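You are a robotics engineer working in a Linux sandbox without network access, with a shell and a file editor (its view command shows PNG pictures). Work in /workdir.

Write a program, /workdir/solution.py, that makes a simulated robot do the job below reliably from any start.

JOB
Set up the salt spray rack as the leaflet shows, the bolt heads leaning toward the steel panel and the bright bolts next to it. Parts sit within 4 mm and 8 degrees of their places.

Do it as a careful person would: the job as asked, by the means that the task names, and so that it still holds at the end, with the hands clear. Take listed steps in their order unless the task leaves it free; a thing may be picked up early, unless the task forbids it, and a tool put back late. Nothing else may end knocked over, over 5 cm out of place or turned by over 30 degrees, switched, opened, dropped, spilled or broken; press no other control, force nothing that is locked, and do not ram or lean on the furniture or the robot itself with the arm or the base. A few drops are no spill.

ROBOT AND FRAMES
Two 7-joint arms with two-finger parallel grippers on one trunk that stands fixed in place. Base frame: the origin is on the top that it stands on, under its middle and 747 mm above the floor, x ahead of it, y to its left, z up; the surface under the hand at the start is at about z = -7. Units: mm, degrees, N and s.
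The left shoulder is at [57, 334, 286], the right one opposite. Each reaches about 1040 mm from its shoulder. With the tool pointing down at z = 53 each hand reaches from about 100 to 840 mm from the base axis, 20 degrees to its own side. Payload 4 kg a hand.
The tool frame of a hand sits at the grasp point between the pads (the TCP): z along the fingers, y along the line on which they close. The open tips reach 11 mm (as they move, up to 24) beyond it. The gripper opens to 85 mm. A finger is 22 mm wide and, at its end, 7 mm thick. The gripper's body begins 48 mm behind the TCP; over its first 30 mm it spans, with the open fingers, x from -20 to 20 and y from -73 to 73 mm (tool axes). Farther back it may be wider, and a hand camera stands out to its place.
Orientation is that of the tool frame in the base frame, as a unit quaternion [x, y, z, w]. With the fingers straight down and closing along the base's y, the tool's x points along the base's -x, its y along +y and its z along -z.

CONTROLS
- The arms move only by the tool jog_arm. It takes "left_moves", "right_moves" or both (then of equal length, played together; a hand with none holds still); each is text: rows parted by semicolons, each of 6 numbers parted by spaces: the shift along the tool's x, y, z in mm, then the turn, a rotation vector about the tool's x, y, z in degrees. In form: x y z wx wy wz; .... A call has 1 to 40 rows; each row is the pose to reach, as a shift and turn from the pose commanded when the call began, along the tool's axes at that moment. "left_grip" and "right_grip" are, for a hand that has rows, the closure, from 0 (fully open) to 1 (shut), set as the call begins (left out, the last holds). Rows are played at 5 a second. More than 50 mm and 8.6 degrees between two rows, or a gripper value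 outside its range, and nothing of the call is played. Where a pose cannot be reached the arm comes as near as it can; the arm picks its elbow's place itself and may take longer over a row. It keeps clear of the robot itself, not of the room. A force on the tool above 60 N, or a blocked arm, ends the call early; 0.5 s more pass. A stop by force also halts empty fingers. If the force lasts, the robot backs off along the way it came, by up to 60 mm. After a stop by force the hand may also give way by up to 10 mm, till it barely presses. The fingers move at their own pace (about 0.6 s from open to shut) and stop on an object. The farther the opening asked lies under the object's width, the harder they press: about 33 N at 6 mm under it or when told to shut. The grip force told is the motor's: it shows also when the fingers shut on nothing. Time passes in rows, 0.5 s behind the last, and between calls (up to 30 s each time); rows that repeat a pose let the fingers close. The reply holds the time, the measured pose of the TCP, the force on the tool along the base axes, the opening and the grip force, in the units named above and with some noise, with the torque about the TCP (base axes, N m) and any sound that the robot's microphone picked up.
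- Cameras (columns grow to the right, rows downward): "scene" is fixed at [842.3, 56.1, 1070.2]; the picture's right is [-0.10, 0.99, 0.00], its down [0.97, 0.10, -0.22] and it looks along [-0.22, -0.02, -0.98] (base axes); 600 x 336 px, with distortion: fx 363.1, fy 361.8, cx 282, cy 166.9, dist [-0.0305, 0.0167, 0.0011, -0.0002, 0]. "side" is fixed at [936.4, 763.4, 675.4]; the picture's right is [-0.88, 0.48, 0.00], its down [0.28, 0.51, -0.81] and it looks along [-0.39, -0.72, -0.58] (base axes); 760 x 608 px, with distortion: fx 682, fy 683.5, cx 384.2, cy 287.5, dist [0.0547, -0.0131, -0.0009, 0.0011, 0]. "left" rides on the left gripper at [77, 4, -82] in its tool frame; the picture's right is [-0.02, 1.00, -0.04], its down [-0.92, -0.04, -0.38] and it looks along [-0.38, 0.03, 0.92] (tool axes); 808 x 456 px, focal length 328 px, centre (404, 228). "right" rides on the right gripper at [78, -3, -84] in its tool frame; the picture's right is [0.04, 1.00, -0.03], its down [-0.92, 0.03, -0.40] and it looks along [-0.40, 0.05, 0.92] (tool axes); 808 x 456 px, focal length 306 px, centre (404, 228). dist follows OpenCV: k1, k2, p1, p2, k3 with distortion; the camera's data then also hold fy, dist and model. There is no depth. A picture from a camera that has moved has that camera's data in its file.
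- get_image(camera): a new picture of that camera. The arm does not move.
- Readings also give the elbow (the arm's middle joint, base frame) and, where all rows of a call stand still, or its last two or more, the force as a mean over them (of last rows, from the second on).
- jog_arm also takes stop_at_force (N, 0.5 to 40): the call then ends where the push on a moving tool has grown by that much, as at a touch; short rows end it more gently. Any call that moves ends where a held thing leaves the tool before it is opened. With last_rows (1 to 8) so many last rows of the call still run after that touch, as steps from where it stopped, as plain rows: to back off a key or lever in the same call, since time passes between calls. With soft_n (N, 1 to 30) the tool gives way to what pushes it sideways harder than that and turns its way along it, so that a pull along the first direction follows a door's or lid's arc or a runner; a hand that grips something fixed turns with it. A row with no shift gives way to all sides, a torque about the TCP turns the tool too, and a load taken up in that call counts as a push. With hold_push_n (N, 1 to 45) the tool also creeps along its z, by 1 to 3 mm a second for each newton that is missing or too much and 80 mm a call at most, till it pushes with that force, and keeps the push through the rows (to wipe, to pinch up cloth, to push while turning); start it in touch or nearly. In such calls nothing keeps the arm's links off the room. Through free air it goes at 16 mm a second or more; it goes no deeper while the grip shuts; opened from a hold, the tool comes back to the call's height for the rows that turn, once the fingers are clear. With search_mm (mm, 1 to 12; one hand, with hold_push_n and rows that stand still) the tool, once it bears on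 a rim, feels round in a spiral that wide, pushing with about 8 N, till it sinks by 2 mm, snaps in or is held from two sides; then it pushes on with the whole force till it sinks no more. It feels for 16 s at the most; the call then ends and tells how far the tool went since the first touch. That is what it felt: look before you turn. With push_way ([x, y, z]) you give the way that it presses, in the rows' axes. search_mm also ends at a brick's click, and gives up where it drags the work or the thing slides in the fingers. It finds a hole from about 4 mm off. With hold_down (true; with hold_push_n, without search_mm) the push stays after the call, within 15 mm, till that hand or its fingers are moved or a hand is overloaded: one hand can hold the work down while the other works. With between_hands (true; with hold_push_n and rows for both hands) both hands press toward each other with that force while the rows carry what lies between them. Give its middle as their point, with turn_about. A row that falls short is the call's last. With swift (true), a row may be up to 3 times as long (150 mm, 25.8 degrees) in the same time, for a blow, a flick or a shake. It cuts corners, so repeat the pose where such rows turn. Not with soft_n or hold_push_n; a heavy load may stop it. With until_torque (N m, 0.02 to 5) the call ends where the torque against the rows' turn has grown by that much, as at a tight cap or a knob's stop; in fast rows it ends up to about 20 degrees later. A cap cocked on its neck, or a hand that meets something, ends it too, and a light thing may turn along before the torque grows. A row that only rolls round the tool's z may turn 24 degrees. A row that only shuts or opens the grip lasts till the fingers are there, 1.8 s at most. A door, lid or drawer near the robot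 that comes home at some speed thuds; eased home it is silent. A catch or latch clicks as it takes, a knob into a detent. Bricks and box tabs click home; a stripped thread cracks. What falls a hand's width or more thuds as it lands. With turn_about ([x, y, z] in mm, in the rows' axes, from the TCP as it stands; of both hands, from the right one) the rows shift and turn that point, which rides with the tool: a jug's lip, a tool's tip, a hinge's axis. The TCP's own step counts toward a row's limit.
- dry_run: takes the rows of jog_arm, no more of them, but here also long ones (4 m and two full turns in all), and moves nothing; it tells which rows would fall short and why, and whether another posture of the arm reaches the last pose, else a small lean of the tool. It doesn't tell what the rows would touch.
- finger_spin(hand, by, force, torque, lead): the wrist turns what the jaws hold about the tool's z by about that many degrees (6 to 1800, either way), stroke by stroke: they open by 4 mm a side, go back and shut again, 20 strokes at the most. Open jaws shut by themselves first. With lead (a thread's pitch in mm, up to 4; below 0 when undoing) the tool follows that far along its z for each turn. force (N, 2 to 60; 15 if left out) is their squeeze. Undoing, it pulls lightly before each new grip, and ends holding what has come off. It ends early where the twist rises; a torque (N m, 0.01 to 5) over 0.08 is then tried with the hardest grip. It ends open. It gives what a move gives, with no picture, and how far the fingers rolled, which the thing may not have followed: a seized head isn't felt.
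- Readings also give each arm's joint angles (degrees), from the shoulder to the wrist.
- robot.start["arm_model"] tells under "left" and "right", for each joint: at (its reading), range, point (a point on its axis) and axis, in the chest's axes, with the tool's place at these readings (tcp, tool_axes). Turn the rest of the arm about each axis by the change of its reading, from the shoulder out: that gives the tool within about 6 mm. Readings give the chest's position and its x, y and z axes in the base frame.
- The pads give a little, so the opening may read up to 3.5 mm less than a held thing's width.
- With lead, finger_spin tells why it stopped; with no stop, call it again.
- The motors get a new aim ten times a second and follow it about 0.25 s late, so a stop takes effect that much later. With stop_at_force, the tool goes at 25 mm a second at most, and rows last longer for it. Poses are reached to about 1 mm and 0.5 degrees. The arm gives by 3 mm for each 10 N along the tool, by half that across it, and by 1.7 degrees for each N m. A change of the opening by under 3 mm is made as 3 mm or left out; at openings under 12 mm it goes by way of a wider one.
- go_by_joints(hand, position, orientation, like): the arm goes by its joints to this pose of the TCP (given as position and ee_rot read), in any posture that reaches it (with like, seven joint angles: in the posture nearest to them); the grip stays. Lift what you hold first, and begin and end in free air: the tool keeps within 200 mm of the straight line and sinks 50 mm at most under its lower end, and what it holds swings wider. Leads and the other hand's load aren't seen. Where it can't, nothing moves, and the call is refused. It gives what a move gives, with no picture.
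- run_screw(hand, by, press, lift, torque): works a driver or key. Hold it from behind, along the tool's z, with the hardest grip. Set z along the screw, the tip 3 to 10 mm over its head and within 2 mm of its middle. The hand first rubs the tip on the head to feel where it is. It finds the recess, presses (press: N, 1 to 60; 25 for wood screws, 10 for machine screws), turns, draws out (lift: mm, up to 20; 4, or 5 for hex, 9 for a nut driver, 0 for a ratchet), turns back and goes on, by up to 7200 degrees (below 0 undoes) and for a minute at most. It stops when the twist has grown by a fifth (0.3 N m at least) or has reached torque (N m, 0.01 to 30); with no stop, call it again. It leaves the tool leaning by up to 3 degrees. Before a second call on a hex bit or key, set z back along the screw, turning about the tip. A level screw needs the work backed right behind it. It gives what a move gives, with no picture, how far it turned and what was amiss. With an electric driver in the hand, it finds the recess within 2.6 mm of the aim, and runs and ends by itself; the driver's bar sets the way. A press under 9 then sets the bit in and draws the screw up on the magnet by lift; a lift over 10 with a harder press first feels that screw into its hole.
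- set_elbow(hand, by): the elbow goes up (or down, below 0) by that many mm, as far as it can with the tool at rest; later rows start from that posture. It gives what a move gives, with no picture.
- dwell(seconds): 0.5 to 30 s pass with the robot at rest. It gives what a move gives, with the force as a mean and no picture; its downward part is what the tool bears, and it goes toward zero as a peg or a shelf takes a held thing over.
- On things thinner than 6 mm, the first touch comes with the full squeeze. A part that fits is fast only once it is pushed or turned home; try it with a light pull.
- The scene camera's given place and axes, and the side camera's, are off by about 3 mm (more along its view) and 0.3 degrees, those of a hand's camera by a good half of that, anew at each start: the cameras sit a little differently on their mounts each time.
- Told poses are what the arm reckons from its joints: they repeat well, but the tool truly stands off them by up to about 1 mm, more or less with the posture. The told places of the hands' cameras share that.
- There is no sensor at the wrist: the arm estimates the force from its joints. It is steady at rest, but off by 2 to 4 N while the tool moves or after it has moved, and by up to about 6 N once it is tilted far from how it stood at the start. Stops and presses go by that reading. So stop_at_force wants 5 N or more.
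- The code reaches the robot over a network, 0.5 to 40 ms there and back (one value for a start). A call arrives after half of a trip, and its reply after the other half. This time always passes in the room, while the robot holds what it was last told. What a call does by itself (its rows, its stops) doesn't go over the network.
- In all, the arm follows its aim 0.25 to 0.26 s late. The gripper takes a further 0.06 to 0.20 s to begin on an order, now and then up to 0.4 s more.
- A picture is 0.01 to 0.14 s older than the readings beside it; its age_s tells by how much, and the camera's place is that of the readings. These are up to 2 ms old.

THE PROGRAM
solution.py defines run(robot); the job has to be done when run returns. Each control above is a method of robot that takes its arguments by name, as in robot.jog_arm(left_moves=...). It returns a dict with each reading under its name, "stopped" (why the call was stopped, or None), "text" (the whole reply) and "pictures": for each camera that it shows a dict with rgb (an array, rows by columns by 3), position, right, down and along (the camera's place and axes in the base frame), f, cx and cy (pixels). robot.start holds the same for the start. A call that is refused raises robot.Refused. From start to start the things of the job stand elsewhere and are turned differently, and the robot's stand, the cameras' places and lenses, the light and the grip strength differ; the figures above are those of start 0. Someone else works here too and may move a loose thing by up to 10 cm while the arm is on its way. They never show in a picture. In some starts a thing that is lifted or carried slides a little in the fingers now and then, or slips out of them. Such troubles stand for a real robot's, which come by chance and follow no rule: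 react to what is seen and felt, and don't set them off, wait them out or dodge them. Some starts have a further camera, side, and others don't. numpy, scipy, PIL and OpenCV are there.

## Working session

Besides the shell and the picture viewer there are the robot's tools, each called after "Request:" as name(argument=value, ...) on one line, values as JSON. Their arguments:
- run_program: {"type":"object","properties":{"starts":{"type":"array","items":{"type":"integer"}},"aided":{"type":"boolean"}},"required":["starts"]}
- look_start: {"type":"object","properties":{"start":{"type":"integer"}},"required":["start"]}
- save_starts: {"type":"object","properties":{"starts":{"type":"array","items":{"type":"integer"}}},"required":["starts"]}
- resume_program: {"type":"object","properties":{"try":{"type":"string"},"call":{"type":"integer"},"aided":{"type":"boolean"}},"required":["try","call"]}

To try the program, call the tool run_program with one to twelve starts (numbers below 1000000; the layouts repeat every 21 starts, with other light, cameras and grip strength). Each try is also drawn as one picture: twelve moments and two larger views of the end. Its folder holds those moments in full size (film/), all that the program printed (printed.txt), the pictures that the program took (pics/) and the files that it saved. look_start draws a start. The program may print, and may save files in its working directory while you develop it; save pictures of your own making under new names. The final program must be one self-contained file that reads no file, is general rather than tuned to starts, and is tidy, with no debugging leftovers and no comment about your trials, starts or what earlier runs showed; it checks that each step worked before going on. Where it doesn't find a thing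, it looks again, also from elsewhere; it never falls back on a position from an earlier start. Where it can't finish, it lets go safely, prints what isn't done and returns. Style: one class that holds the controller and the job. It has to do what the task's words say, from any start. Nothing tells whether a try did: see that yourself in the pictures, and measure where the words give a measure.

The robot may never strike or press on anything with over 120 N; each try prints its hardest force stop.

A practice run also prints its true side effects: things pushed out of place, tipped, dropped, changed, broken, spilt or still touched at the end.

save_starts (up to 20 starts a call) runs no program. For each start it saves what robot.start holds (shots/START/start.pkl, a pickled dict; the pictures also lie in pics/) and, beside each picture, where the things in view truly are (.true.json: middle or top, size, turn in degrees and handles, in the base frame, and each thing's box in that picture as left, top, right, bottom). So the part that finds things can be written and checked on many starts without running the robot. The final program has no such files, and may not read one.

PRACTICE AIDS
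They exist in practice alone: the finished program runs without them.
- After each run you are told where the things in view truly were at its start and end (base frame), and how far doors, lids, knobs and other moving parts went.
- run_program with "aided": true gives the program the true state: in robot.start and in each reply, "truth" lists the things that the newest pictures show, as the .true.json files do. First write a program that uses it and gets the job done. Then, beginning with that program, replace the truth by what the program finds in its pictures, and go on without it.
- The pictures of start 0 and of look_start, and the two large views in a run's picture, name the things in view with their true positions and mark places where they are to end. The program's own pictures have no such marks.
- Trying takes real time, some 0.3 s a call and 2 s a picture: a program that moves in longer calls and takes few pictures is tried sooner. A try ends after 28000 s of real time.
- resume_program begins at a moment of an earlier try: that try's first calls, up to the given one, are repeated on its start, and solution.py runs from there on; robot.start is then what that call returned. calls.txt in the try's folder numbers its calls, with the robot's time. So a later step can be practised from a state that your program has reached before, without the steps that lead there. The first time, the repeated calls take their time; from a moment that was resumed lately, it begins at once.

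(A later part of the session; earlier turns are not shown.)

```bash
cd /workdir && wc -l src/*.py && cat src/a_geo.py src/b_shapes.py src/c_parts.py
```

```text
   85 src/a_geo.py
  152 src/b_shapes.py
  148 src/c_parts.py
  193 src/d_vision.py
  100 src/e_kinds.py
  126 src/f_detect.py
  102 src/g_arm.py
  349 src/h_control.py
  321 src/i_handle.py
   45 src/z_dev.py
 1621 total
"""Builds the salt spray rack with two arms, guided by the hand cameras and by touch."""
from functools import lru_cache
from itertools import product
from types import SimpleNamespace as Record

import cv2
import numpy as np
from scipy.spatial import ConvexHull
from scipy.spatial.transform import Rotation

HANDS = ("left", "right")
SIDE = {"left": 1.0, "right": -1.0}
OTHER = {"left": "right", "right": "left"}
X, Y, Z = np.eye(3)


# ---------------------------------------------------------------- poses (4 x 4, mm, degrees)

def shift(x=0.0, y=0.0, z=0.0):
    pose = np.eye(4)
    pose[:3, 3] = x, y, z
    return pose


def turn(x=0.0, y=0.0, z=0.0):
    """Pose that turns by a rotation vector."""
    pose = np.eye(4)
    pose[:3, :3] = cv2.Rodrigues(np.radians(np.array([x, y, z], float)))[0]
    return pose


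def inverse(pose):
    back = np.eye(4)
    back[:3, :3] = pose[:3, :3].T
    back[:3, 3] = -pose[:3, 3] @ pose[:3, :3]
    return back


def to_pose(step):
    return shift(*step[:3]) @ turn(*step[3:])


def to_step(pose):
    return np.r_[pose[:3, 3], Rotation.from_matrix(pose[:3, :3]).as_rotvec(degrees=True)]


def apply(pose, points):
    return np.asarray(points, float) @ pose[:3, :3].T + pose[:3, 3]


def length(vectors):
    return np.linalg.norm(vectors, axis=-1)


def unit(vectors):
    return vectors / np.maximum(length(vectors), 1e-9)[..., None]


def angle(a, b):
    return np.degrees(np.arccos(np.clip(np.sum(unit(a) * unit(b), axis=-1), -1, 1)))


def swing(a, b):
    """Shortest turn, as a rotation vector, that takes direction a to direction b."""
    return unit(np.cross(a, b)) * angle(a, b)


def placed(pose, position):
    moved = pose.copy()
    moved[:3, 3] = position
    return moved


FINGERS_DOWN = turn(y=180)


def lean_and_yaw(tool):
    lean = swing(-Z, tool[:3, 2])
    upright = turn(*-lean) @ tool
    return lean, np.degrees(np.arctan2(-upright[0, 1], upright[1, 1]))


def tool_pose(position, lean, yaw):
    return placed(turn(*lean) @ turn(z=yaw) @ FINGERS_DOWN, position)


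# ---------------------------------------------------------------- shapes
# A shape has convex solids (corner points), edges (point, direction) and rounds (point on the
# axis, axis, radius, slope), whose outline depends on where they are seen from.

def piece(solids=(), edges=(), rounds=()):
    return Record(solids=list(solids), edges=np.reshape(edges, (-1, 6)), rounds=np.reshape(rounds, (-1, 8)))


def union(*pieces):
    return piece([solid for p in pieces for solid in p.solids],
                 np.vstack([p.edges for p in pieces]), np.vstack([p.rounds for p in pieces]))


def moved(shape, pose, scale=1.0):
    def carry(rows):
        rows = rows.copy()
        rows[:, :3] = apply(pose, rows[:, :3] * scale)
        rows[:, 3:6] = rows[:, 3:6] @ pose[:3, :3].T
        rows[:, 6:7] *= scale
        return rows
    return piece([apply(pose, solid * scale) for solid in shape.solids], carry(shape.edges), carry(shape.rounds))


def spread(size, pitch):
    """Fractions that divide a stretch evenly."""
    count = int(size / pitch + 0.37)
    return (np.arange(count) + 0.5) / max(count, 1)


def lines(starts, ends, pitch):
    return piece(edges=[np.r_[a + t * (b - a), unit(b - a)]
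                        for a, b in zip(starts, ends) for t in spread(length(b - a), pitch)])


def level(outline, z):
    return np.array([(x, y, z) for x, y in outline], float)


def loop(outline, z, pitch=3.0):
    return lines(level(outline, z), np.roll(level(outline, z), 1, axis=0), pitch)


def rectangle(x0, x1, y0, y1):
    return [(x0, y0), (x1, y0), (x1, y1), (x0, y1)]


def polygon(radius, corners):
    angles = np.arange(corners) * 2 * np.pi / corners
    return np.c_[np.cos(angles), np.sin(angles)] * radius


def block(outline, z0, z1):
    return piece([np.vstack([level(outline, z0), level(outline, z1)])])


def frame(outline, z0, z1, pitch=3.0):
    return union(loop(outline, z0, pitch), loop(outline, z1, pitch),
                 lines(level(outline, z0), level(outline, z1), pitch))


def prism(outline, z0, z1, pitch=3.0):
    return union(block(outline, z0, z1), frame(outline, z0, z1, pitch))


def circle(radius, z, x=0.0, y=0.0):
    ring = level(polygon(1.0, int(12.37 + 1.5 * radius)), 0)
    return piece(edges=np.c_[ring * radius + (x, y, z), np.cross(Z, ring)])


def cone(r0, z0, r1, z1):
    corners = 12 if max(r0, r1) < 25 else 20
    solid = np.vstack([level(polygon(r0, corners), z0), level(polygon(r1, corners), z1)])
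    return piece([solid], rounds=[(0, 0, z0 + t * (z1 - z0), 0, 0, 1, r0 + t * (r1 - r0), (r1 - r0) / (z1 - z0))
                                  for t in spread(z1 - z0, 3.0)])


def skin(corners, pitch):
    """Points all over the surface of a convex solid."""
    points = [corners]
    for a, b, c in corners[ConvexHull(corners).simplices]:
        n = int(2 * max(length(b - a), length(c - a)) / pitch) + 1
        i, j = np.triu_indices(n + 1)
        points.append(a + np.outer(i / n, b - a) + np.outer((j - i) / n, c - a))
    points = np.vstack(points)
    keep = np.unique(np.round(points / pitch), axis=0, return_index=True)[1]
    return points[np.union1d(keep, np.arange(len(corners)))]


def finish(shape, scale=1.0, pitch=None):
    """Scales a shape and adds what sight lines and clearances are computed from."""
    shape = moved(shape, np.eye(4), scale)
    shape.planes = [np.unique(ConvexHull(solid).equations.round(5), axis=0) for solid in shape.solids]
    shape.low = np.array([solid.min(axis=0) for solid in shape.solids])
    shape.high = np.array([solid.max(axis=0) for solid in shape.solids])
    shape.corners = np.vstack(shape.solids)
    if pitch:
        shape.skin = np.vstack([skin(solid, pitch) for solid in shape.solids])
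    return shape


def contour(shape, eye):
    """Edge points and their directions for an eye given in the shape's frame."""
    centre, axis, radius, slope = np.split(shape.rounds, [3, 6, 7], axis=1)
    height = np.sum((eye - centre) * axis, axis=1, keepdims=True)
    toward = eye - centre - height * axis
    cos = (radius + slope * height) / np.maximum(length(toward)[:, None], 1e-6)
    seen = np.abs(cos[:, 0]) < 0.97
    rows = [shape.edges]
    for side in (1, -1):
        out = cos * unit(toward) + side * np.sqrt(np.maximum(1 - cos ** 2, 0)) * np.cross(axis, unit(toward))
        rows.append(np.c_[centre + radius * out, unit(axis + slope * out)][seen])
    rows = np.vstack(rows)
    return rows[:, :3], rows[:, 3:]


def hidden(points, eye, bodies, margin=-0.15):
    """Which points have a body (shape, pose), grown by the margin, between them and the eye."""
    covered = np.zeros(len(points), bool)
    for shape, pose in bodies:
        start, end = apply(inverse(pose), points), apply(inverse(pose), eye)
        rays = unit(start - end)
        middles = (shape.low + shape.high) / 2 - end
        radii = length(shape.high - shape.low) / 2 + abs(margin)
        near = length(middles) ** 2 - (rays @ middles.T) ** 2 < radii ** 2
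        for k in np.flatnonzero(near.any(axis=0)):
            index = np.flatnonzero(near[:, k] & ~covered)
            normals, offsets = shape.planes[k][:, :3], shape.planes[k][:, 3] - margin
            outside = start[index] @ normals.T + offsets
            rate = end @ normals.T + offsets - outside
            at = -outside / np.where(np.abs(rate) < 1e-9, 1e-9, rate)
            enter = np.where(rate <= -1e-9, at, 0).max(axis=1, initial=0)
            leave = np.where(rate > -1e-9, at, 1).min(axis=1, initial=1)
            covered[index] = enter < leave
    return covered


def distances(points, bodies, limit):
    """About how far each point is from the nearest body, up to a limit; negative inside."""
    nearest = np.full(len(points), float(limit))
    for shape, pose in bodies:
        local = apply(inverse(pose), points)
        close = np.all((shape.low - limit < local.max(axis=0)) & (shape.high + limit > local.min(axis=0)), axis=1)
        for k in np.flatnonzero(close):
            index = np.arange(len(local))
            for axis in (2, 1, 0):
                along = local[index, axis]
                index = index[(along > shape.low[k, axis] - limit) & (along < shape.high[k, axis] + limit)]
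            outside = (local[index] @ shape.planes[k][:, :3].T + shape.planes[k][:, 3]).max(axis=1)
            nearest[index] = np.minimum(nearest[index], outside)
    return nearest



# ---------------------------------------------------------------- the kit, at its nominal size
# Kit frame: origin on the mat between the slots, x toward the panel's holder, y along the bars.

USUAL_SCALE = 0.96
SLOPE = 20.0
MAT = rectangle(-79.3, 219.3, -419.7, 419.7)
BASE = rectangle(-70, 108, -150, 150)
TABLE_LEVEL, BASE_LEVEL = -8.0, 17.8
PANEL_CLIP = shift(95.2, 0, BASE_LEVEL) @ turn(y=-SLOPE)
PANEL_STAND = shift(107.3, 205, 0.3) @ turn(y=-SLOPE)


def panel_holder(height):
    mouth = lines(level([(-3, -28), (3, -28)], height), level([(-3, 28), (3, 28)], height), 4)
    return union(prism(rectangle(-8, 8, -30, 30), -4, height, 4), mouth)


def ring(outer, inner, height):
    return union(cone(outer, 0, outer, height), circle(outer, 0), circle(outer, height), circle(inner, height))


def fixtures():
    label = block(rectangle(193, 215.5, -408.5, -308), -1, 0.1)
    pieces = [prism(BASE, 0, BASE_LEVEL, 6), label,
              moved(panel_holder(22), PANEL_CLIP), moved(panel_holder(20), PANEL_STAND)]
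    for side in (1, -1):
        holes = [circle(6.4, 23.7, 0, y) for y in (-42.3, 0, 42.3)]
        pieces += [moved(loop(rectangle(-55.35, 55.35, -6.3, 6.3), BASE_LEVEL), shift(y=85 * side)),
                   circle(15.55, BASE_LEVEL, 0, 126.5 * side),
                   moved(prism(rectangle(-63, 63, -14, 14), 0, 13.6, 6), shift(-5, 215 * side)),
                   moved(union(prism(rectangle(-14.1, 14.1, -62, 62), 0, 23.7, 6), *holes), shift(145.1, 320 * side)),
                   moved(ring(21, 15.5, 11.6), shift(75, 275 * side)),
                   moved(ring(20, 13.15, 19.6), shift(0, 350 * side))]
        pieces += [moved(prism(rectangle(-15, 15, -4, 4), 0, 9.7, 5), shift(165.1, y * side)) for y in (26, 204)]
    return union(*pieces)


def ground():
    table = block(rectangle(-900, 900, -900, 900), -60, TABLE_LEVEL)
    return union(block(MAT, TABLE_LEVEL, 0), loop(MAT, 0, 12), table)


def floor_level(x, y):
    """The height of whatever a loose part would lie on: table, mat or base."""
    z = np.full(np.shape(x), TABLE_LEVEL)
    for ((x0, y0), _, (x1, y1), _), height in ((MAT, 0), (BASE, BASE_LEVEL)):
        z = np.where((x0 < x) & (x < x1) & (y0 < y) & (y < y1), height, z)
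    return z


def plate_shape():
    teeth = [[(a, 71.8), (a, 86.5), (a + 1.5, 88), (b - 1.5, 88), (b, 86.5), (b, 71.8)]
             for a, b in ((-55, -37.5), (-22.5, 22.5), (37.5, 55))]
    outline = [(-55, 0)] + sum(teeth, [])[1:-1] + [(55, 0)]
    solids = [block(face, -6, 6) for face in teeth + [rectangle(-55, 55, 0, 71.8), rectangle(-22.5, 22.5, 0, 80)]]
    return moved(union(frame(outline, -6, 6), *solids), turn(x=90))


def bar_shape():
    holes = [circle(6.5, z, 0, y) for y in (-48, 0, 48) for z in (-6.65, 6.65)]
    body = union(prism(rectangle(-16.1, 16.1, -78, 78), -6.65, 6.65, 4), *holes)
    tenons = [prism(rectangle(-6.85, 6.85, 78 * side, 99.8 * side), -6.85, 6.85) for side in (1, -1)]
    return union(moved(body, turn(y=SLOPE)), *tenons)


def bolt_shape():
    head = moved(prism(polygon(9.85, 6), 45, 52.6, 2.5), turn(z=30))
    return union(cone(5.75, 2.6, 5.75, 45), circle(5.75, 2.6), cone(3.5, 0, 5.65, 2.6), head)


def tube_shape():
    return union(cone(15, 0, 15, 99.6), circle(15, 0), circle(15, 99.6), circle(13.6, 99.6))


def funnel_shape():
    profile = [(12.65, 1.5), (12.65, 15), (16.8, 15), (16.8, 27.8), (5.2, 27.8), (50.2, 100), (50.2, 105.8)]
    walls = [cone(*a, *b) for a, b in zip([(11, 0)] + profile, profile) if a[1] < b[1]]
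    return union(*walls, *[circle(*corner) for corner in profile if corner != profile[1]])


def hollow_funnel_shape():
    """The funnel with an open bowl, so that its throat can be seen."""
    solid = funnel_shape()
    section = np.array([(4.9, 0, 27.8), (5.2, 0, 27.8), (50.2, 0, 100), (49.9, 0, 100)])
    stave = piece([np.vstack([section, apply(turn(z=18), section)])])
    return union(piece(solid.solids[:3], solid.edges, solid.rounds), circle(4.45, 29.5), circle(48.4, 105.5),
                 *[moved(stave, turn(z=yaw)) for yaw in range(0, 360, 18)])


def panel_shape():
    sheet = rectangle(-25.2, 25.2, 0, 80)
    return moved(union(block(sheet, -0.2, 0.2), loop(sheet, 0)), turn(z=90) @ turn(x=90))


def leaflet_shape():
    return moved(prism([(96.5, 0), (-55, 262), (-96.5, 0)], -210, 210, 12), turn(x=90))


def leaflet_space():
    """Where the leaflet may stand behind the kit."""
    return moved(block([(-115, -8), (-310, 262), (-380, 262), (-380, -8)], -330, 330), turn(x=90))


def robot_posts():
    """The trunk and the two columns that carry the arms, in the base frame."""
    column = union(cone(62, 0, 62, 360), block(rectangle(-65, 65, -65, 65), -10, 15))
    trunk = union(cone(55, -10, 55, 80), cone(35, 80, 35, 400))
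    return finish(union(trunk, *[moved(column, shift(60, y)) for y in (330, -330)]))


# ---------------------------------------------------------------- the gripper, in the tool frame

FULL_WIDTH = 85.0
GAZE = unit(np.array([-0.2, 0.0, 0.98]))


def fingertip(width):
    """How far the tips reach beyond the TCP at an opening."""
    return np.sqrt(55 ** 2 - (width / 2 - 6.5) ** 2) - 30.5


@lru_cache(maxsize=None)
def gripper(width):
    half, tip = width / 2, fingertip(width)
    back = [(half + out, tip - up) for out, up in ((2, 5), (8, 5), (14, 15), (14, 46), (2, 46))]
    link = [(half + out, tip - up) for out, up in ((2, 38), (16, 38), (33, 46), (33, 58))] + [(66, -95), (10, -95)]
    upright = turn(z=90) @ turn(x=90)
    finger = union(block(rectangle(-11, 11, half, half + 7.5), tip - 37.5, tip),
                   moved(block(back, -8, 8), upright), moved(block(link, -20, 20), upright))
    fingers = finish(union(finger, moved(finger, turn(z=180))), pitch=6)
    body = finish(union(block(rectangle(-32, 32, -44, 44), -142, -68), cone(47, -360, 47, -135),
                        block(rectangle(40, 95, -25, 25), -115, -70), block(rectangle(40, 95, -48, 48), -175, -140),
                        block(rectangle(-70, -30, -25, 25), -140, -95)), pitch=16)
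    whole = finish(union(fingers, body))
    whole.skin, whole.fingers = np.vstack([fingers.skin, body.skin]), fingers
    whole.margin = np.clip(0.12 * (tip - 15 - whole.skin[:, 2]), 0, 20)
    return whole


def pad_marks(width):
    """Edges of the open pads that the hand's own camera sees sharply."""
    starts = [(11, 1.59, -25), (11, 6.81, -25), (11, 2, 8.49), (11, 2, -25.73), (-6, 0, 11.36), (-10.57, 0, -15)]
    ends = [(11, 1.59, 4), (11, 6.81, -10), (11, 6, 8.49), (11, 6, -25.73), (6, 0, 11.36), (-10.57, 0, 4)]
    marks = [lines((starts + Y * width / 2) * (1, side, 1), (ends + Y * width / 2) * (1, side, 1), 1.5)
             for side in (1, -1)]
    return finish(union(*marks, block(rectangle(-32, 32, -44, 44), -142, -68)))
```

```bash
cd /workdir && cat src/d_vision.py src/e_kinds.py
```

```text
# ---------------------------------------------------------------- fitting shapes to pictures

def make_view(picture):
    """A picture as a pinhole camera with its colour gradients."""
    rgb = np.ascontiguousarray(picture["rgb"], dtype=np.uint8)
    focal, centre = picture["f"], np.array([picture["cx"], picture["cy"]]) - 0.5
    if "dist" in picture:
        lens = np.array([[focal, 0, centre[0]], [0, picture.get("fy", focal), centre[1]], [0, 0, 1]])
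        ideal = lens.copy()
        ideal[1, 1] = focal
        rgb = cv2.undistort(rgb, lens, np.asarray(picture["dist"], float), None, ideal)
    pose = shift(*picture["position"])
    pose[:3, :3] = Rotation.from_matrix(np.c_[picture["right"], picture["down"], picture["along"]]).as_matrix()
    smooth = cv2.GaussianBlur(rgb.astype(np.float32), (0, 0), 0.8)
    slopes = [cv2.Sobel(smooth, -1, dx, 1 - dx, scale=0.125) for dx in (1, 0)]
    noise = float(np.median(length(slopes[0][::3, ::3])))
    clear = np.zeros(rgb.shape[:2], np.uint8)
    clear[4:-4, 4:-4] = 1
    return Record(rgb=smooth, slopes=slopes, faint=max(2.0, 2.0 * noise), pose=pose, focal=focal, centre=centre,
                  clear=clear)


def project(view, points):
    local = apply(inverse(view.pose), points)
    return local[..., :2] / np.maximum(local[..., 2:], 1.0) * view.focal + view.centre


def sample(image, pixels):
    """Values of an image at any array of pixel places; zero outside it."""
    flat = np.reshape(pixels, (-1, 2)).astype(np.float32)
    padded = np.vstack([flat, np.zeros((1024 - len(flat) % 1024, 2), np.float32)]).reshape(-1, 1024, 2)
    values = cv2.remap(image, np.clip(padded, -9, 9999), None, cv2.INTER_LINEAR)
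    return values.reshape(-1, *image.shape[2:])[:len(flat)].reshape(*pixels.shape[:-1], *image.shape[2:])


def silhouette(view, bodies, grow=0):
    """Mask of the pixels that bodies cover."""
    mask = np.zeros(view.clear.shape, np.uint8)
    for shape, pose in bodies:
        for solid in shape.solids:
            local = apply(inverse(view.pose) @ pose, solid)
            ahead, behind = local[local[:, 2] > 5], local[local[:, 2] <= 5]
            if len(ahead):
                spans = behind[:, None] - ahead
                cut = np.vstack([ahead, (ahead + spans * (5 - ahead[:, 2:]) / spans[..., 2:]).reshape(-1, 3)])
                pixels = (cut[:, :2] / cut[:, 2:] * view.focal + view.centre).clip(-3e4, 3e4)
                cv2.fillConvexPoly(mask, cv2.convexHull(np.round(pixels).astype(np.int32)), 1)
    return cv2.dilate(mask, np.ones((2 * grow + 1,) * 2, np.uint8)) > 0


def visible_edges(view, bodies, others=()):
    """Edge points of bodies, and their directions, that nothing hides in a view."""
    eye, rows = view.pose[:3, 3], []
    for shape, pose in bodies:
        points, directions = contour(shape, apply(inverse(pose), eye))
        rows.append(np.c_[apply(pose, points), directions @ pose[:3, :3].T])
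    points, directions = np.split(np.vstack(rows), 2, axis=1)
    keep = sample(view.clear, project(view, points)) > 0
    keep &= np.abs(np.sum(unit(points - eye) * directions, axis=1)) < 0.985
    for group in (bodies, others):
        if keep.any():
            keep[keep] = ~hidden(points[keep], eye, group)
    return points[keep], directions[keep]


def edge_offsets(view, points, directions, reach):
    """For each model edge point: its normal in the picture and how far along it the picture's edge lies."""
    pixels = project(view, points)
    along = unit(project(view, points + 0.1 * directions) - pixels)
    normal = np.c_[-along[:, 1], along[:, 0]]
    steps = np.arange(-np.ceil(reach) - 1, np.ceil(reach) + 1.5)
    places = pixels[:, None] + steps[:, None] * normal[:, None]
    places = places + np.reshape([-1.0, 1.0], (2, 1, 1, 1)) * along[:, None]
    gx, gy = (sample(slope, places).mean(axis=0) for slope in view.slopes)
    across = length(gx * normal[:, None, :1] + gy * normal[:, None, 1:])
    lengthwise = length(gx * along[:, None, :1] + gy * along[:, None, 1:])
    before, here, after = across[:, :-2], across[:, 1:-1], across[:, 2:]
    peak = (here >= before) & (here > after) & (here > view.faint) & (lengthwise[:, 1:-1] < 0.5 * here)
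    offsets = steps[1:-1] + np.clip(0.5 * (before - after) / np.minimum(before + after - 2 * here, -1e-6), -0.5, 0.5)
    merit = peak * np.sqrt(np.minimum(here, 40)) * np.exp(-(offsets / reach) ** 2)
    best = np.arange(len(points)), merit.argmax(axis=1)
    return normal, offsets[best], np.where(peak[best], here[best], 0)


def edge_pulls(view, points, directions, reach):
    """For each edge point: pixels that it moves for each mm, pixels that it is off, and its weight."""
    normal, offsets, strength = edge_offsets(view, points, directions, reach)
    local = apply(inverse(view.pose), points)
    rates = np.c_[normal, -np.sum(normal * local[:, :2], axis=1) / local[:, 2]] * view.focal / local[:, 2:]
    return rates @ view.pose[:3, :3].T, offsets, np.minimum(strength / 12, 1)


def levers(points, rates, pivot):
    """Pixels that each edge point moves for a shift along, and a turn about, the axes of a pivot."""
    rates = rates @ pivot[:3, :3]
    return np.c_[rates, np.radians(np.cross(apply(inverse(pivot), points), rates))]


def robust_step(rows, offsets, weights, slack, gone, softness):
    """Least squares step that discounts outliers and is drawn back by the way gone so far."""
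    stiffness = np.asarray(slack, float) ** -2
    step = np.zeros(len(gone))
    for scale in (2.0, 1.4, 1.0, 1.0):
        trust = weights / (1 + ((offsets - rows @ step) / (scale * softness)) ** 2) ** 2
        information = rows.T @ (rows * trust[:, None]) + np.diag(stiffness)
        step = np.linalg.solve(information, rows.T @ (trust * offsets) - stiffness * gone)
    return step


def fit(bodies, pivot, slack, views, others=(), reaches=(6, 4, 3, 2, 2)):
    """The motion that lays the edges of bodies on those in the pictures; slack is the doubt in the pivot's axes."""
    gone = np.eye(4)
    for count, reach in enumerate(reaches):
        here = pivot @ gone
        if count % 2 == 0:
            carried = [(shape, here @ inverse(pivot) @ pose) for shape, pose in bodies]
            edges, back = [visible_edges(view, carried, others) for view in views], inverse(here)
        parts = []
        for view, (points, directions) in zip(views, edges):
            points = apply(here @ back, points)
            rates, offsets, weights = edge_pulls(view, points, directions @ (here @ back)[:3, :3].T, reach)
            parts.append((levers(points, rates, here), offsets, weights))
        step = robust_step(*(np.concatenate(column) for column in zip(*parts)), slack, to_step(gone), reach / 2)
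        gone = gone @ to_pose(step)
    hits = np.array([np.sum((w > 0) & (np.abs(o - r @ step) < 1.0)) for r, o, w in parts])
    counts = np.array([len(o) for _, o, _ in parts])
    motion = pivot @ gone @ inverse(pivot)
    return Record(motion=motion, pose=motion @ bodies[0][1], step=to_step(gone), hits=hits, counts=counts,
                  match=hits.sum() / (counts.sum() + 5))


def fit_mount(mount, width, views):
    """Where a camera truly sits on its hand, from the open pads in its pictures."""
    views = [Record(**{**vars(view), "pose": mount, "clear": np.ones_like(view.clear)}) for view in views]
    marks, slack = pad_marks(width), (3, 3, 3, 0.03, 0.03, 0.03)
    tries = [fit([(marks, shift(*offset))], np.eye(4), slack, views, reaches=(5, 3, 2, 2))
             for offset in [(0, 0, 0), *product((-2, 2), repeat=3)]]
    return inverse(max(tries, key=lambda found: found.match).pose) @ mount


def adjust(kit, scale, mounts, views, reaches):
    """Fits the kit's pose and size, the cameras' mounts and the arms' small errors to all pictures at once."""
    names = sorted({view.camera for view in views})
    slack = [20] * 3 + [0.5, 0.5, 5] + [0.05]
    for name in names:
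        slack += [0.2] * 3 + [0.25] * 3 if name in HANDS else [4] * 3 + [0.35] * 3
    first = len(slack)
    slack += ([0.55] * 3 + [0.04] * 3) * len(views)
    gone, model = np.zeros(len(slack)), union(fixtures(), ground())
    for reach in reaches:
        parts, bodies = [], [(finish(model, scale), kit)]
        for k, view in enumerate(views):
            points, directions = visible_edges(view, bodies)
            rates, offsets, weights = edge_pulls(view, points, directions, reach)
            rows = np.zeros((len(points), len(slack)))
            rows[:, :6] = levers(points, rates, kit)
            rows[:, 6] = np.sum(rates * (points - kit[:3, 3]), axis=1)
            for column in (7 + 6 * names.index(view.camera), first + 6 * k):
                rows[:, column:column + 6] = -levers(points, rates, view.carrier)
            parts.append((rows, offsets, 0.3 * weights))
        step = robust_step(*(np.concatenate(column) for column in zip(*parts)), slack, gone, reach / 2)
        gone[7:] += step[7:]
        kit, scale = kit @ to_pose(step[:6]), scale * (1 + step[6])
        for name, change in zip(names, step[7:first].reshape(-1, 6)):
            mounts[name] = to_pose(change) @ mounts[name]
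        for view, change in zip(views, step[first:].reshape(-1, 6)):
            view.carrier = view.carrier @ to_pose(change)
            view.pose = view.carrier @ mounts[view.camera]
    return kit, scale


def find_mat(views):
    """The kit's rough pose, from the green mat around the grey base."""
    pitch, size = 6.0, 181
    floor = np.stack(np.meshgrid(np.arange(-400, 1300, pitch), np.arange(-900, 900, pitch), [0], indexing="ij"), -1)
    floor, votes = floor[:, :, 0], 0
    for view in views:
        red, green, blue = np.moveaxis(np.log(view.rgb + 8), 2, 0)
        is_mat = (green - red > 0.13) & (green - blue > 0)
        votes = votes + sample(((2.0 * is_mat - 1) * view.clear).astype(np.float32), project(view, floor))
    votes, best = np.tanh(votes), (-np.inf, None)
    for yaw in range(0, 360, 2):
        pattern = np.zeros((size, size), np.float32)
        for outline, value in ((rectangle(-110, 250, -450, 450), -1), (MAT, 1), (BASE, -1)):
            corners = apply(turn(z=yaw), level(outline, 0))[:, 1::-1] * USUAL_SCALE / pitch + size // 2
            cv2.fillConvexPoly(pattern, np.round(corners * 16).astype(np.int32), value, shift=4)
        scores = cv2.matchTemplate(votes, pattern, cv2.TM_CCORR) / np.abs(pattern).sum()
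        i, j = np.unravel_index(scores.argmax(), scores.shape)
        if scores[i, j] > best[0]:
            best = scores[i, j], shift(*floor[i + size // 2, j + size // 2]) @ turn(z=yaw)
    return best[1]


# ---------------------------------------------------------------- what each kind of part is like

STEPS = {"plate": (1, -1), "bar": (-1, 1), "black bolt": (1, 0, -1), "bright bolt": (1, 0, -1), "panel": (0,),
         "tube": (1, -1), "funnel": (1, -1)}
UPRIGHT = [np.eye(4)]
ACROSS = turn(z=90) @ FINGERS_DOWN


def spins(step):
    return [turn(z=yaw) for yaw in range(0, 360, step)]


def lying(*tilts, span=360, step=10):
    return [turn(z=yaw) @ tilt for tilt in tilts for yaw in range(0, span, step)]


def probes(colour, starts, ends, pitch):
    return [(colour, point) for point in lines(np.array(starts, float), np.array(ends, float), pitch).edges[:, :3]]


def resting(kind, rest):
    """A part turned as given, lying on the plane z = 0 with its middle over the origin."""
    return shift(*-apply(rest, kind.middle)[:2], -apply(rest, kind.shape.corners)[:, 2].min()) @ rest


def part_kinds(scale):
    """The kinds of parts at the kit's size.

    probes: points inside the part, with the colour seen there; homes: its holders on the mat;
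    rests: the ways that it may be found standing or lying; lays: the ways that it may be set down;
    alike: poses that colours can't tell apart; twins: turns that leave it the same;
    entry: how deep it goes into its seat; drop: how far above its seat it may be let go;
    wobble: how much it may shift and turn in the fingers, in the tool's axes.
    """
    def at(x=0.0, y=0.0, z=0.0):
        return shift(x * scale, y * scale, z * scale)

    def grasps(spot, width, depths, pitches, cost=0.0, heel=0.0, plays=(12.0, 6.0)):
        """Tool poses with the tips a depth past a spot, pitched either way about the line on which they close."""
        tip = fingertip(width * scale)
        return [Record(tool=spot @ turn(y=pitch) @ shift(heel * np.sign(pitch), 0, depth - tip), width=width * scale,
                       plays=plays, cost=cost + min(abs(pitch) / 45, 1.3) ** 2 + 0.4 * rank)
                for pitch in sorted({*pitches, *(-pitch for pitch in pitches)}) for rank, depth in enumerate(depths)]

    def kind(name, shape, points, close_up=None, entry=0.0, **traits):
        shape = finish(shape, scale, pitch=8)
        usual = dict(homes=[], lays=[], alike=UPRIGHT, twins=UPRIGHT, grasps=[], wobble=(4, 0.6, 4, 1.5, 7, 1))
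        return Record(name=name, shape=shape, close_up=finish(close_up, scale) if close_up else shape,
                      probes=[(colour, point * scale) for colour, point in points], entry=entry * scale,
                      middle=(shape.low.min(axis=0) + shape.high.max(axis=0)) / 2, top=shape.high[:, 2].max() * Z,
                      **{**usual, **traits})

    slope, slants = turn(y=SLOPE), (0, 15, 30, 45)
    leaflet = kind(
        "leaflet", moved(leaflet_shape(), np.eye(4), 1 / scale),
        probes("pale", *[[(x, y, 132 - 1.37 * x) for x in (85, 40, -20)] for y in (-225, 225)], 50),
        rests=[turn(z=yaw) for yaw in range(-16, 17, 2)])
    plate = kind(
        "plate", plate_shape(), probes("pale", *[[(x, 0, z) for z in (20, 45, 68)] for x in (-60, 60)], 24),
        homes=[at(-5, y, 3) for y in (215, -215)], rests=lying(turn(x=90)) + lying(np.eye(4), span=180),
        lays=lying(turn(x=90), step=45), twins=spins(180), entry=14, drop=1,
        grasps=grasps(at(z=78) @ FINGERS_DOWN, 12, [14], slants)
        + grasps(at(z=85) @ ACROSS, 45, [4], (40, 55), 2, -9.5, plays=[5.0])
        + grasps(at(z=85) @ ACROSS, 45, [4], [90], 2, plays=[5.0]))
    bar = kind(
        "bar", bar_shape(), probes("orange", [(0, -105, 0)], [(0, 105, 0)], 15),
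        rests=lying(inverse(slope), span=180), lays=lying(inverse(slope), step=45), twins=[np.eye(4), turn(y=180)],
        alike=[turn(y=roll) @ slope @ spin @ inverse(slope) for roll in (0, -25, 25, 90) for spin in spins(180)],
        entry=16, drop=2, wobble=(4, 0.8, 4, 5, 7, 1),
        grasps=[grasp for roll, width in ((0, 32), (10, 34), (20, 35), (-10, 34), (-20, 35), (-30, 35), (-38, 34))
                for spot in [turn(y=SLOPE + roll) @ spin @ ACROSS for spin in spins(180)]
                for grasp in grasps(spot, width, [8, 5, 2], (0, 10, 25), (roll / 25) ** 2)])
    bolts = [kind(
        name, bolt_shape(), probes(colour, [(0, 0, 0), (0, 0, 44)], [(0, 0, 44), (0, 0, 52)], 5),
        homes=[at(145.1, y + hole, 3) for y in (320, -320) for hole in (-42.3, 0, 42.3)],
        rests=UPRIGHT + lying(turn(y=86)), lays=lying(turn(y=86), step=45), alike=spins(20)[:3], twins=spins(60),
        entry=45, drop=16,
        grasps=grasps(at(z=48.7) @ ACROSS, 18, [3.5], slants + (60,))
        + grasps(at(z=48.7) @ FINGERS_DOWN, 20.6, [5], (35, 50, 65, 86), 1, -7))
        for name, colour in (("black bolt", "dark"), ("bright bolt", "pale"))]
    panel = kind(
        "panel", panel_shape(), probes("pale", *[[(0, y, z) for y in (-18, 18)] for z in (0, 80)], 16),
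        homes=[at(109.4, 205, 7.5) @ inverse(slope)], rests=lying(turn(y=90), span=180), twins=spins(180),
        entry=13.5, drop=1, grasps=grasps(at(z=70) @ ACROSS, 1.5, [12], slants))
    tube = kind(
        "tube", tube_shape(), probes("pale", level(polygon(9, 3), 0), level(polygon(9, 3), 100), 16),
        homes=[at(75, y) for y in (275, -275)], rests=UPRIGHT + lying(turn(y=90), span=180),
        lays=UPRIGHT + lying(turn(y=90), step=45), twins=spins(15), entry=14, drop=2,
        grasps=grasps(at(z=84) @ ACROSS, 30, [10, 5], slants + (60, 75))
        + grasps(at(z=50) @ ACROSS, 30, [8, 4], (75, 90, 105, 120), 1))
    funnel = kind(
        "funnel", funnel_shape(), probes("red", [(0, 0, 2)], [(0, 0, 28)], 5)
        + probes("pale", level(polygon(6, 6), 45), level(polygon(48, 6), 110), 35), hollow_funnel_shape(),
        homes=[at(0, y, 4.4) for y in (350, -350)], rests=UPRIGHT + lying(turn(y=70), turn(y=35)),
        lays=UPRIGHT + lying(turn(y=70), step=45), twins=spins(15), entry=15, drop=3, wobble=(4, 2, 4, 4, 7, 8),
        grasps=grasps(at(y=49.4, z=100) @ turn(x=-32) @ FINGERS_DOWN, 4, [16], (0, 20, 35), plays=[16.0])
        + grasps(at(z=20) @ ACROSS, 33.6, [7], (70, 85, 100), 2))
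    return {each.name: each for each in (leaflet, plate, panel, funnel, bar, tube, *bolts)}
```

```bash
cd /workdir && cat src/f_detect.py src/g_arm.py
```

```text
# ---------------------------------------------------------------- finding parts

FAIR_MATCH, SURE_MATCH = 0.38, 0.5


def tint(rgb):
    """Redness, blueness and lightness on a log scale."""
    red, green, blue = np.moveaxis(np.log(rgb + 4), -1, 0)
    return np.stack([red - green, blue - green, green], -1)


def has_colour(view, rgb, colour):
    """How much pixels have a colour, measured against the grey of the base."""
    red, blue, light = np.moveaxis(tint(rgb) - view.grey, -1, 0)
    tests = {"pale": [(0.1 - np.abs(red + 0.02)) / 0.06, (0.15 - np.abs(blue + 0.05)) / 0.08, (light + 0.9) / 0.3],
             "dark": [(-0.65 - light) / 0.3, (0.25 - np.abs(red)) / 0.1, (0.3 - np.abs(blue)) / 0.1],
             "orange": [(red - 0.36) / 0.1, (-0.35 - blue) / 0.2],
             "red": [(red - 0.5) / 0.15, (blue + 0.5) / 0.2]}
    return np.clip(np.min(tests[colour], axis=0) + 0.5, 0, 1).astype(np.float32)


def colour_match(kind, pose, views, others):
    """One if enough of a part's unhidden probes show the right colour; a clear tube needs fewest."""
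    points, votes = apply(pose, [point for _, point in kind.probes]), []
    for view in views:
        pixels = project(view, points)
        seen = (sample(view.clear, pixels) > 0) & ~hidden(points, view.pose[:3, 3], others)
        rgb = sample(view.rgb, pixels[seen])
        votes += list(np.max([has_colour(view, rgb, colour) for colour in dict(kind.probes)], axis=0))
    return min(sum(votes) / max(len(votes), 1) / (0.2 if kind.name == "tube" else 0.5), 1)


def colour_evidence(views, kind, known):
    """A function that tells how well the views agree that points have a colour which no known body explains."""
    maps = {}
    for k, view in enumerate(views):
        taken = silhouette(view, known, 1)
        for colour in dict(kind.probes):
            seen = has_colour(view, view.rgb, colour)
            weight = view.clear * np.where(taken, 0 if colour == "pale" else 0.5 * seen, 1)
            weight = weight * (1.0 if view.camera in HANDS else 0.4)
            maps[k, colour] = np.dstack([seen * weight, weight]).astype(np.float32)

    def evidence(colour, points):
        total = sum(sample(maps[k, colour], project(view, points)) for k, view in enumerate(views))
        return (total[..., 0] + 0.1) / (total[..., 1] + 0.5)
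    return evidence


def likely_poses(kind, evidence, bench, kit):
    """Poses, the likeliest first, in which a part could rest on a grid of bench points."""
    pitch, layers = length(bench[1, 0, :2] - bench[0, 0, :2]), {}
    rests = [resting(kind, rest) for rest in kind.rests]
    scores = np.zeros((len(rests), *bench.shape[:2]), np.float32)
    for score, rest in zip(scores, rests):
        for colour, point in kind.probes:
            i, j, k = np.round(apply(rest, point) / (pitch, pitch, 6)).astype(int)
            if (colour, k) not in layers:
                layers[colour, k] = evidence(colour, bench + 6 * k * Z)
            score += np.roll(layers[colour, k], (-i, -j), axis=(0, 1)) / len(kind.probes)
    peaks = []
    for tilt in {round(rest[2, 2], 2) for rest in rests}:
        members = [k for k, rest in enumerate(rests) if round(rest[2, 2], 2) == tilt]
        best = scores[members].max(axis=0)
        best -= 0.6 * cv2.GaussianBlur(best, (0, 0), 30 / pitch)
        for i, j in np.argwhere((best > 0.12) & (best == cv2.dilate(best, np.ones((7, 7))))):
            rest = rests[members[scores[members, i, j].argmax()]]
            peaks.append((best[i, j], placed(kit, bench[i, j]) @ rest))
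    return [pose for _, pose in sorted(peaks, key=lambda peak: -peak[0])]


def best_views(kind, pose, views, others, count=6):
    points = apply(pose, [point for _, point in kind.probes])

    def worth(view):
        seen = (sample(view.clear, project(view, points)) > 0) & ~hidden(points, view.pose[:3, 3], others)
        return seen.mean() * view.focal / length(points.mean(axis=0) - view.pose[:3, 3])
    return sorted(views, key=worth, reverse=True)[:count]


def fit_loose(kind, pose, views, others):
    """Fits a part that lies about at a pose, in the best of its look-alike poses."""
    def fit_from(start, slack, reaches):
        return fit([(kind.shape, start)], shift(*apply(start, kind.middle)), slack, views, others, reaches)

    views = best_views(kind, pose, views, others)
    tries = [fit_from(pose @ alike, (6, 6, 4, 6, 6, 8), (9, 7, 5, 3)) for alike in kind.alike]
    found = fit_from(max(tries, key=lambda each: each.match).pose, (3, 3, 3, 5, 5, 8), (4, 3, 2, 2))
    found.quality = found.match * colour_match(kind, found.pose, views, others)
    return found


def openness(pose, scale, views):
    """How much the top of a tube at a pose shows the bright rim of an open end."""
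    ratios = [0.05]
    for view in views:
        rim, inside = (sample(view.rgb, project(view, apply(pose, scale * level(polygon(radius, 48), 99.6))))
                       for radius in (14.3, 11.0))
        ratios.append(np.median(tint(rim)[:, 2] - tint(inside)[:, 2]))
    return ratios[-1]


def apart(kind, a, b):
    """How far, at most, a point of a part lies from itself in another pose."""
    return length(apply(a, kind.shape.corners) - apply(b, kind.shape.corners)).max()


def fit_held(kind, pose, pads, views, others):
    """Fits a part that is pinched between the pads; the farther it has slid, the better it has to match."""
    def fit_from(slide, slack, reaches):
        found = fit([(kind.close_up, pads @ to_pose(slide) @ inverse(pads) @ pose)], pads, slack, views, others, reaches)
        found.merit = found.match - 0.04 * np.sqrt(apart(kind, pose, found.pose))
        return found

    best = fit_from(np.zeros(6), (0.6, 0.4, 0.6, 0.5, 1, 0.5), (4, 3, 2, 2))
    slides = [(x, 0, z, 0, pitch, 0) for x in (0, -6, 6) for z in (0, -7, 7) for pitch in (0, -11, 11)]
    slides += [sign * size * row for size in (1.5, 3) for row in np.diag(kind.wobble)[3:] for sign in (1, -1)]
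    for slide in sorted(slides, key=length):
        found = fit_from(slide, kind.wobble, (14, 10, 7, 5, 3, 2, 2))
        if found.merit > best.merit and found.hits.sum() > best.hits.sum():
            best = found
        if best.match > (0.58 if kind.name == "funnel" else 0.7):
            break
    return best


# ---------------------------------------------------------------- the arms' reach and paths

UPPER_ARM, FOREARM, WRIST_TO_TCP = 421.0, 314.5, 309.5
ROW_SHIFT, ROW_TURN = 42.0, 8.0
LOOK_BACK, LOOK_CLOSE = 70.0, 30.0


def shoulder(hand):
    return np.array([57.0, 334.0 * SIDE[hand], 286.0])


def posture(hand, tool):
    """The arm with its elbow up: the span from shoulder to wrist, and the wrist's bend and roll."""
    wrist = tool[:3, 3] - WRIST_TO_TCP * tool[:3, 2]
    span, way = length(wrist - shoulder(hand)), unit(wrist - shoulder(hand))
    along = np.clip((UPPER_ARM ** 2 - FOREARM ** 2 + span ** 2) / (2 * span), 0, UPPER_ARM - 0.1)
    elbow = shoulder(hand) + along * way + np.sqrt(UPPER_ARM ** 2 - along ** 2) * unit(Z - way * way[2])
    x, y, z = unit(wrist - elbow) @ tool[:3, :3]
    return Record(span=span, bend=np.degrees(np.arccos(z)), roll=SIDE[hand] * np.degrees(np.arctan2(-y, x)),
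                  elbow=elbow, wrist=wrist)


def joint_loads(hand, tool):
    """How near the elbow, the wrist's bend and its roll are to their ends: zero if far, one if there."""
    arm = posture(hand, tool)
    return np.maximum([max((arm.span - 660) / 68, (360 - arm.span) / 95),
                       max((arm.bend - 96) / 17, (40 - arm.bend) / 22), (abs(arm.roll) - 110) / 48], 0)


def strain(hand, tool):
    loads = joint_loads(hand, tool)
    return np.sum(loads ** 2) if loads.max() <= 1 else np.inf


def eased(hand, tool, limit=0.85):
    """The pose with its lean changed as little as the arm needs to reach it."""
    outward = (tool[:3, 3] - shoulder(hand)) * (1, 1, 0)
    relief = swing(tool[:3, 2], unit(outward) * np.clip((length(outward) - 480) / 300, -0.4, 1.2) - Z)
    poses = [placed(turn(*share * relief) @ tool, tool[:3, 3]) for share in np.linspace(0, 1, 16)]
    return min(poses, key=lambda pose: max(*joint_loads(hand, pose)[:2], limit))


def line(start, goal, pace=ROW_SHIFT):
    """Poses along a straight move."""
    step = to_step(inverse(start) @ goal)
    count = int(max(length(step[:3]) / pace, length(step[3:]) / ROW_TURN)) + 1
    return [start @ to_pose(step * k / count) for k in range(1, count + 1)]


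def lines_through(start, poses, pace=ROW_SHIFT):
    return [pose for a, b in zip([start] + poses, poses) for pose in line(a, b, pace)]


def sweep(hand, start, goal, roll):
    """Poses along a move that swings round the shoulder and turns the wrist, now at roll, the way that it can go."""
    (lean0, yaw0), (lean1, yaw1) = lean_and_yaw(start), lean_and_yaw(goal)
    ends = [complex(*(pose[:2, 3] - shoulder(hand)[:2])) for pose in (start, goal)]
    bearing = np.angle(ends[1] / ends[0])
    wanted = np.degrees(bearing) - SIDE[hand] * (posture(hand, goal).roll - roll)
    spin = yaw1 - yaw0 + 360 * np.round((wanted - yaw1 + yaw0) / 360)
    rise, stretch = goal[2, 3] - start[2, 3], abs(ends[1]) - abs(ends[0])
    way = length([bearing * max(abs(ends[0]), abs(ends[1])), stretch, rise])
    count = int(max(way / ROW_SHIFT, (abs(spin) + length(lean1 - lean0)) / ROW_TURN)) + 1
    path = []
    for t in np.arange(1, count + 1) / count:
        spot = (abs(ends[0]) + t * stretch) * np.exp(1j * (np.angle(ends[0]) + t * bearing))
        position = np.r_[shoulder(hand)[:2] + (spot.real, spot.imag), start[2, 3] + t * rise]
        path.append(tool_pose(position, lean0 + t * (lean1 - lean0), yaw0 + t * spin))
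    return path


def room(hand, tools, width, bodies, limit):
    """The least clearance, up to a limit, that the gripper and the forearm have at any of the poses."""
    shape = gripper(round(width))
    points = np.vstack([apply(tool, shape.skin) for tool in tools])
    gaps = distances(points, bodies, limit + 20) - np.tile(shape.margin, len(tools))
    arms = [posture(hand, tool) for tool in tools]
    forearm = np.vstack([np.linspace(arm.wrist, arm.elbow, 8) for arm in arms])
    return min(gaps.min(), distances(forearm, bodies, limit + 75).min() - 75, limit)


def effort(hand, tool):
    """The arm's strain at a grasp and on the way there and away."""
    if tool[2, 2] > -0.2 or strain(hand, tool) == np.inf:
        return np.inf
    return max(strain(hand, pose) for pose in (tool, tool @ shift(z=-LOOK_CLOSE), shift(z=35) @ tool))


def finger_room(hand, tool, width, play, bodies):
    """The clearance at a grasp, with the fingers opened by the play and shut, and on the way there and away."""
    gap = room(hand, [tool], width + play, bodies, 8)
    if gap > 0:
        gap = min(gap, room(hand, [tool, shift(z=30) @ tool, shift(z=60) @ tool], width, bodies, 8),
                  room(hand, [tool @ shift(z=-back) for back in (20, 45, LOOK_BACK)], width + play, bodies, 8))
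    return gap


def way_out(pose):
    """A standing part leaves its place along its own axis, a lying one straight up."""
    return pose[:3, 2] if pose[2, 2] > 0.9 else Z
```

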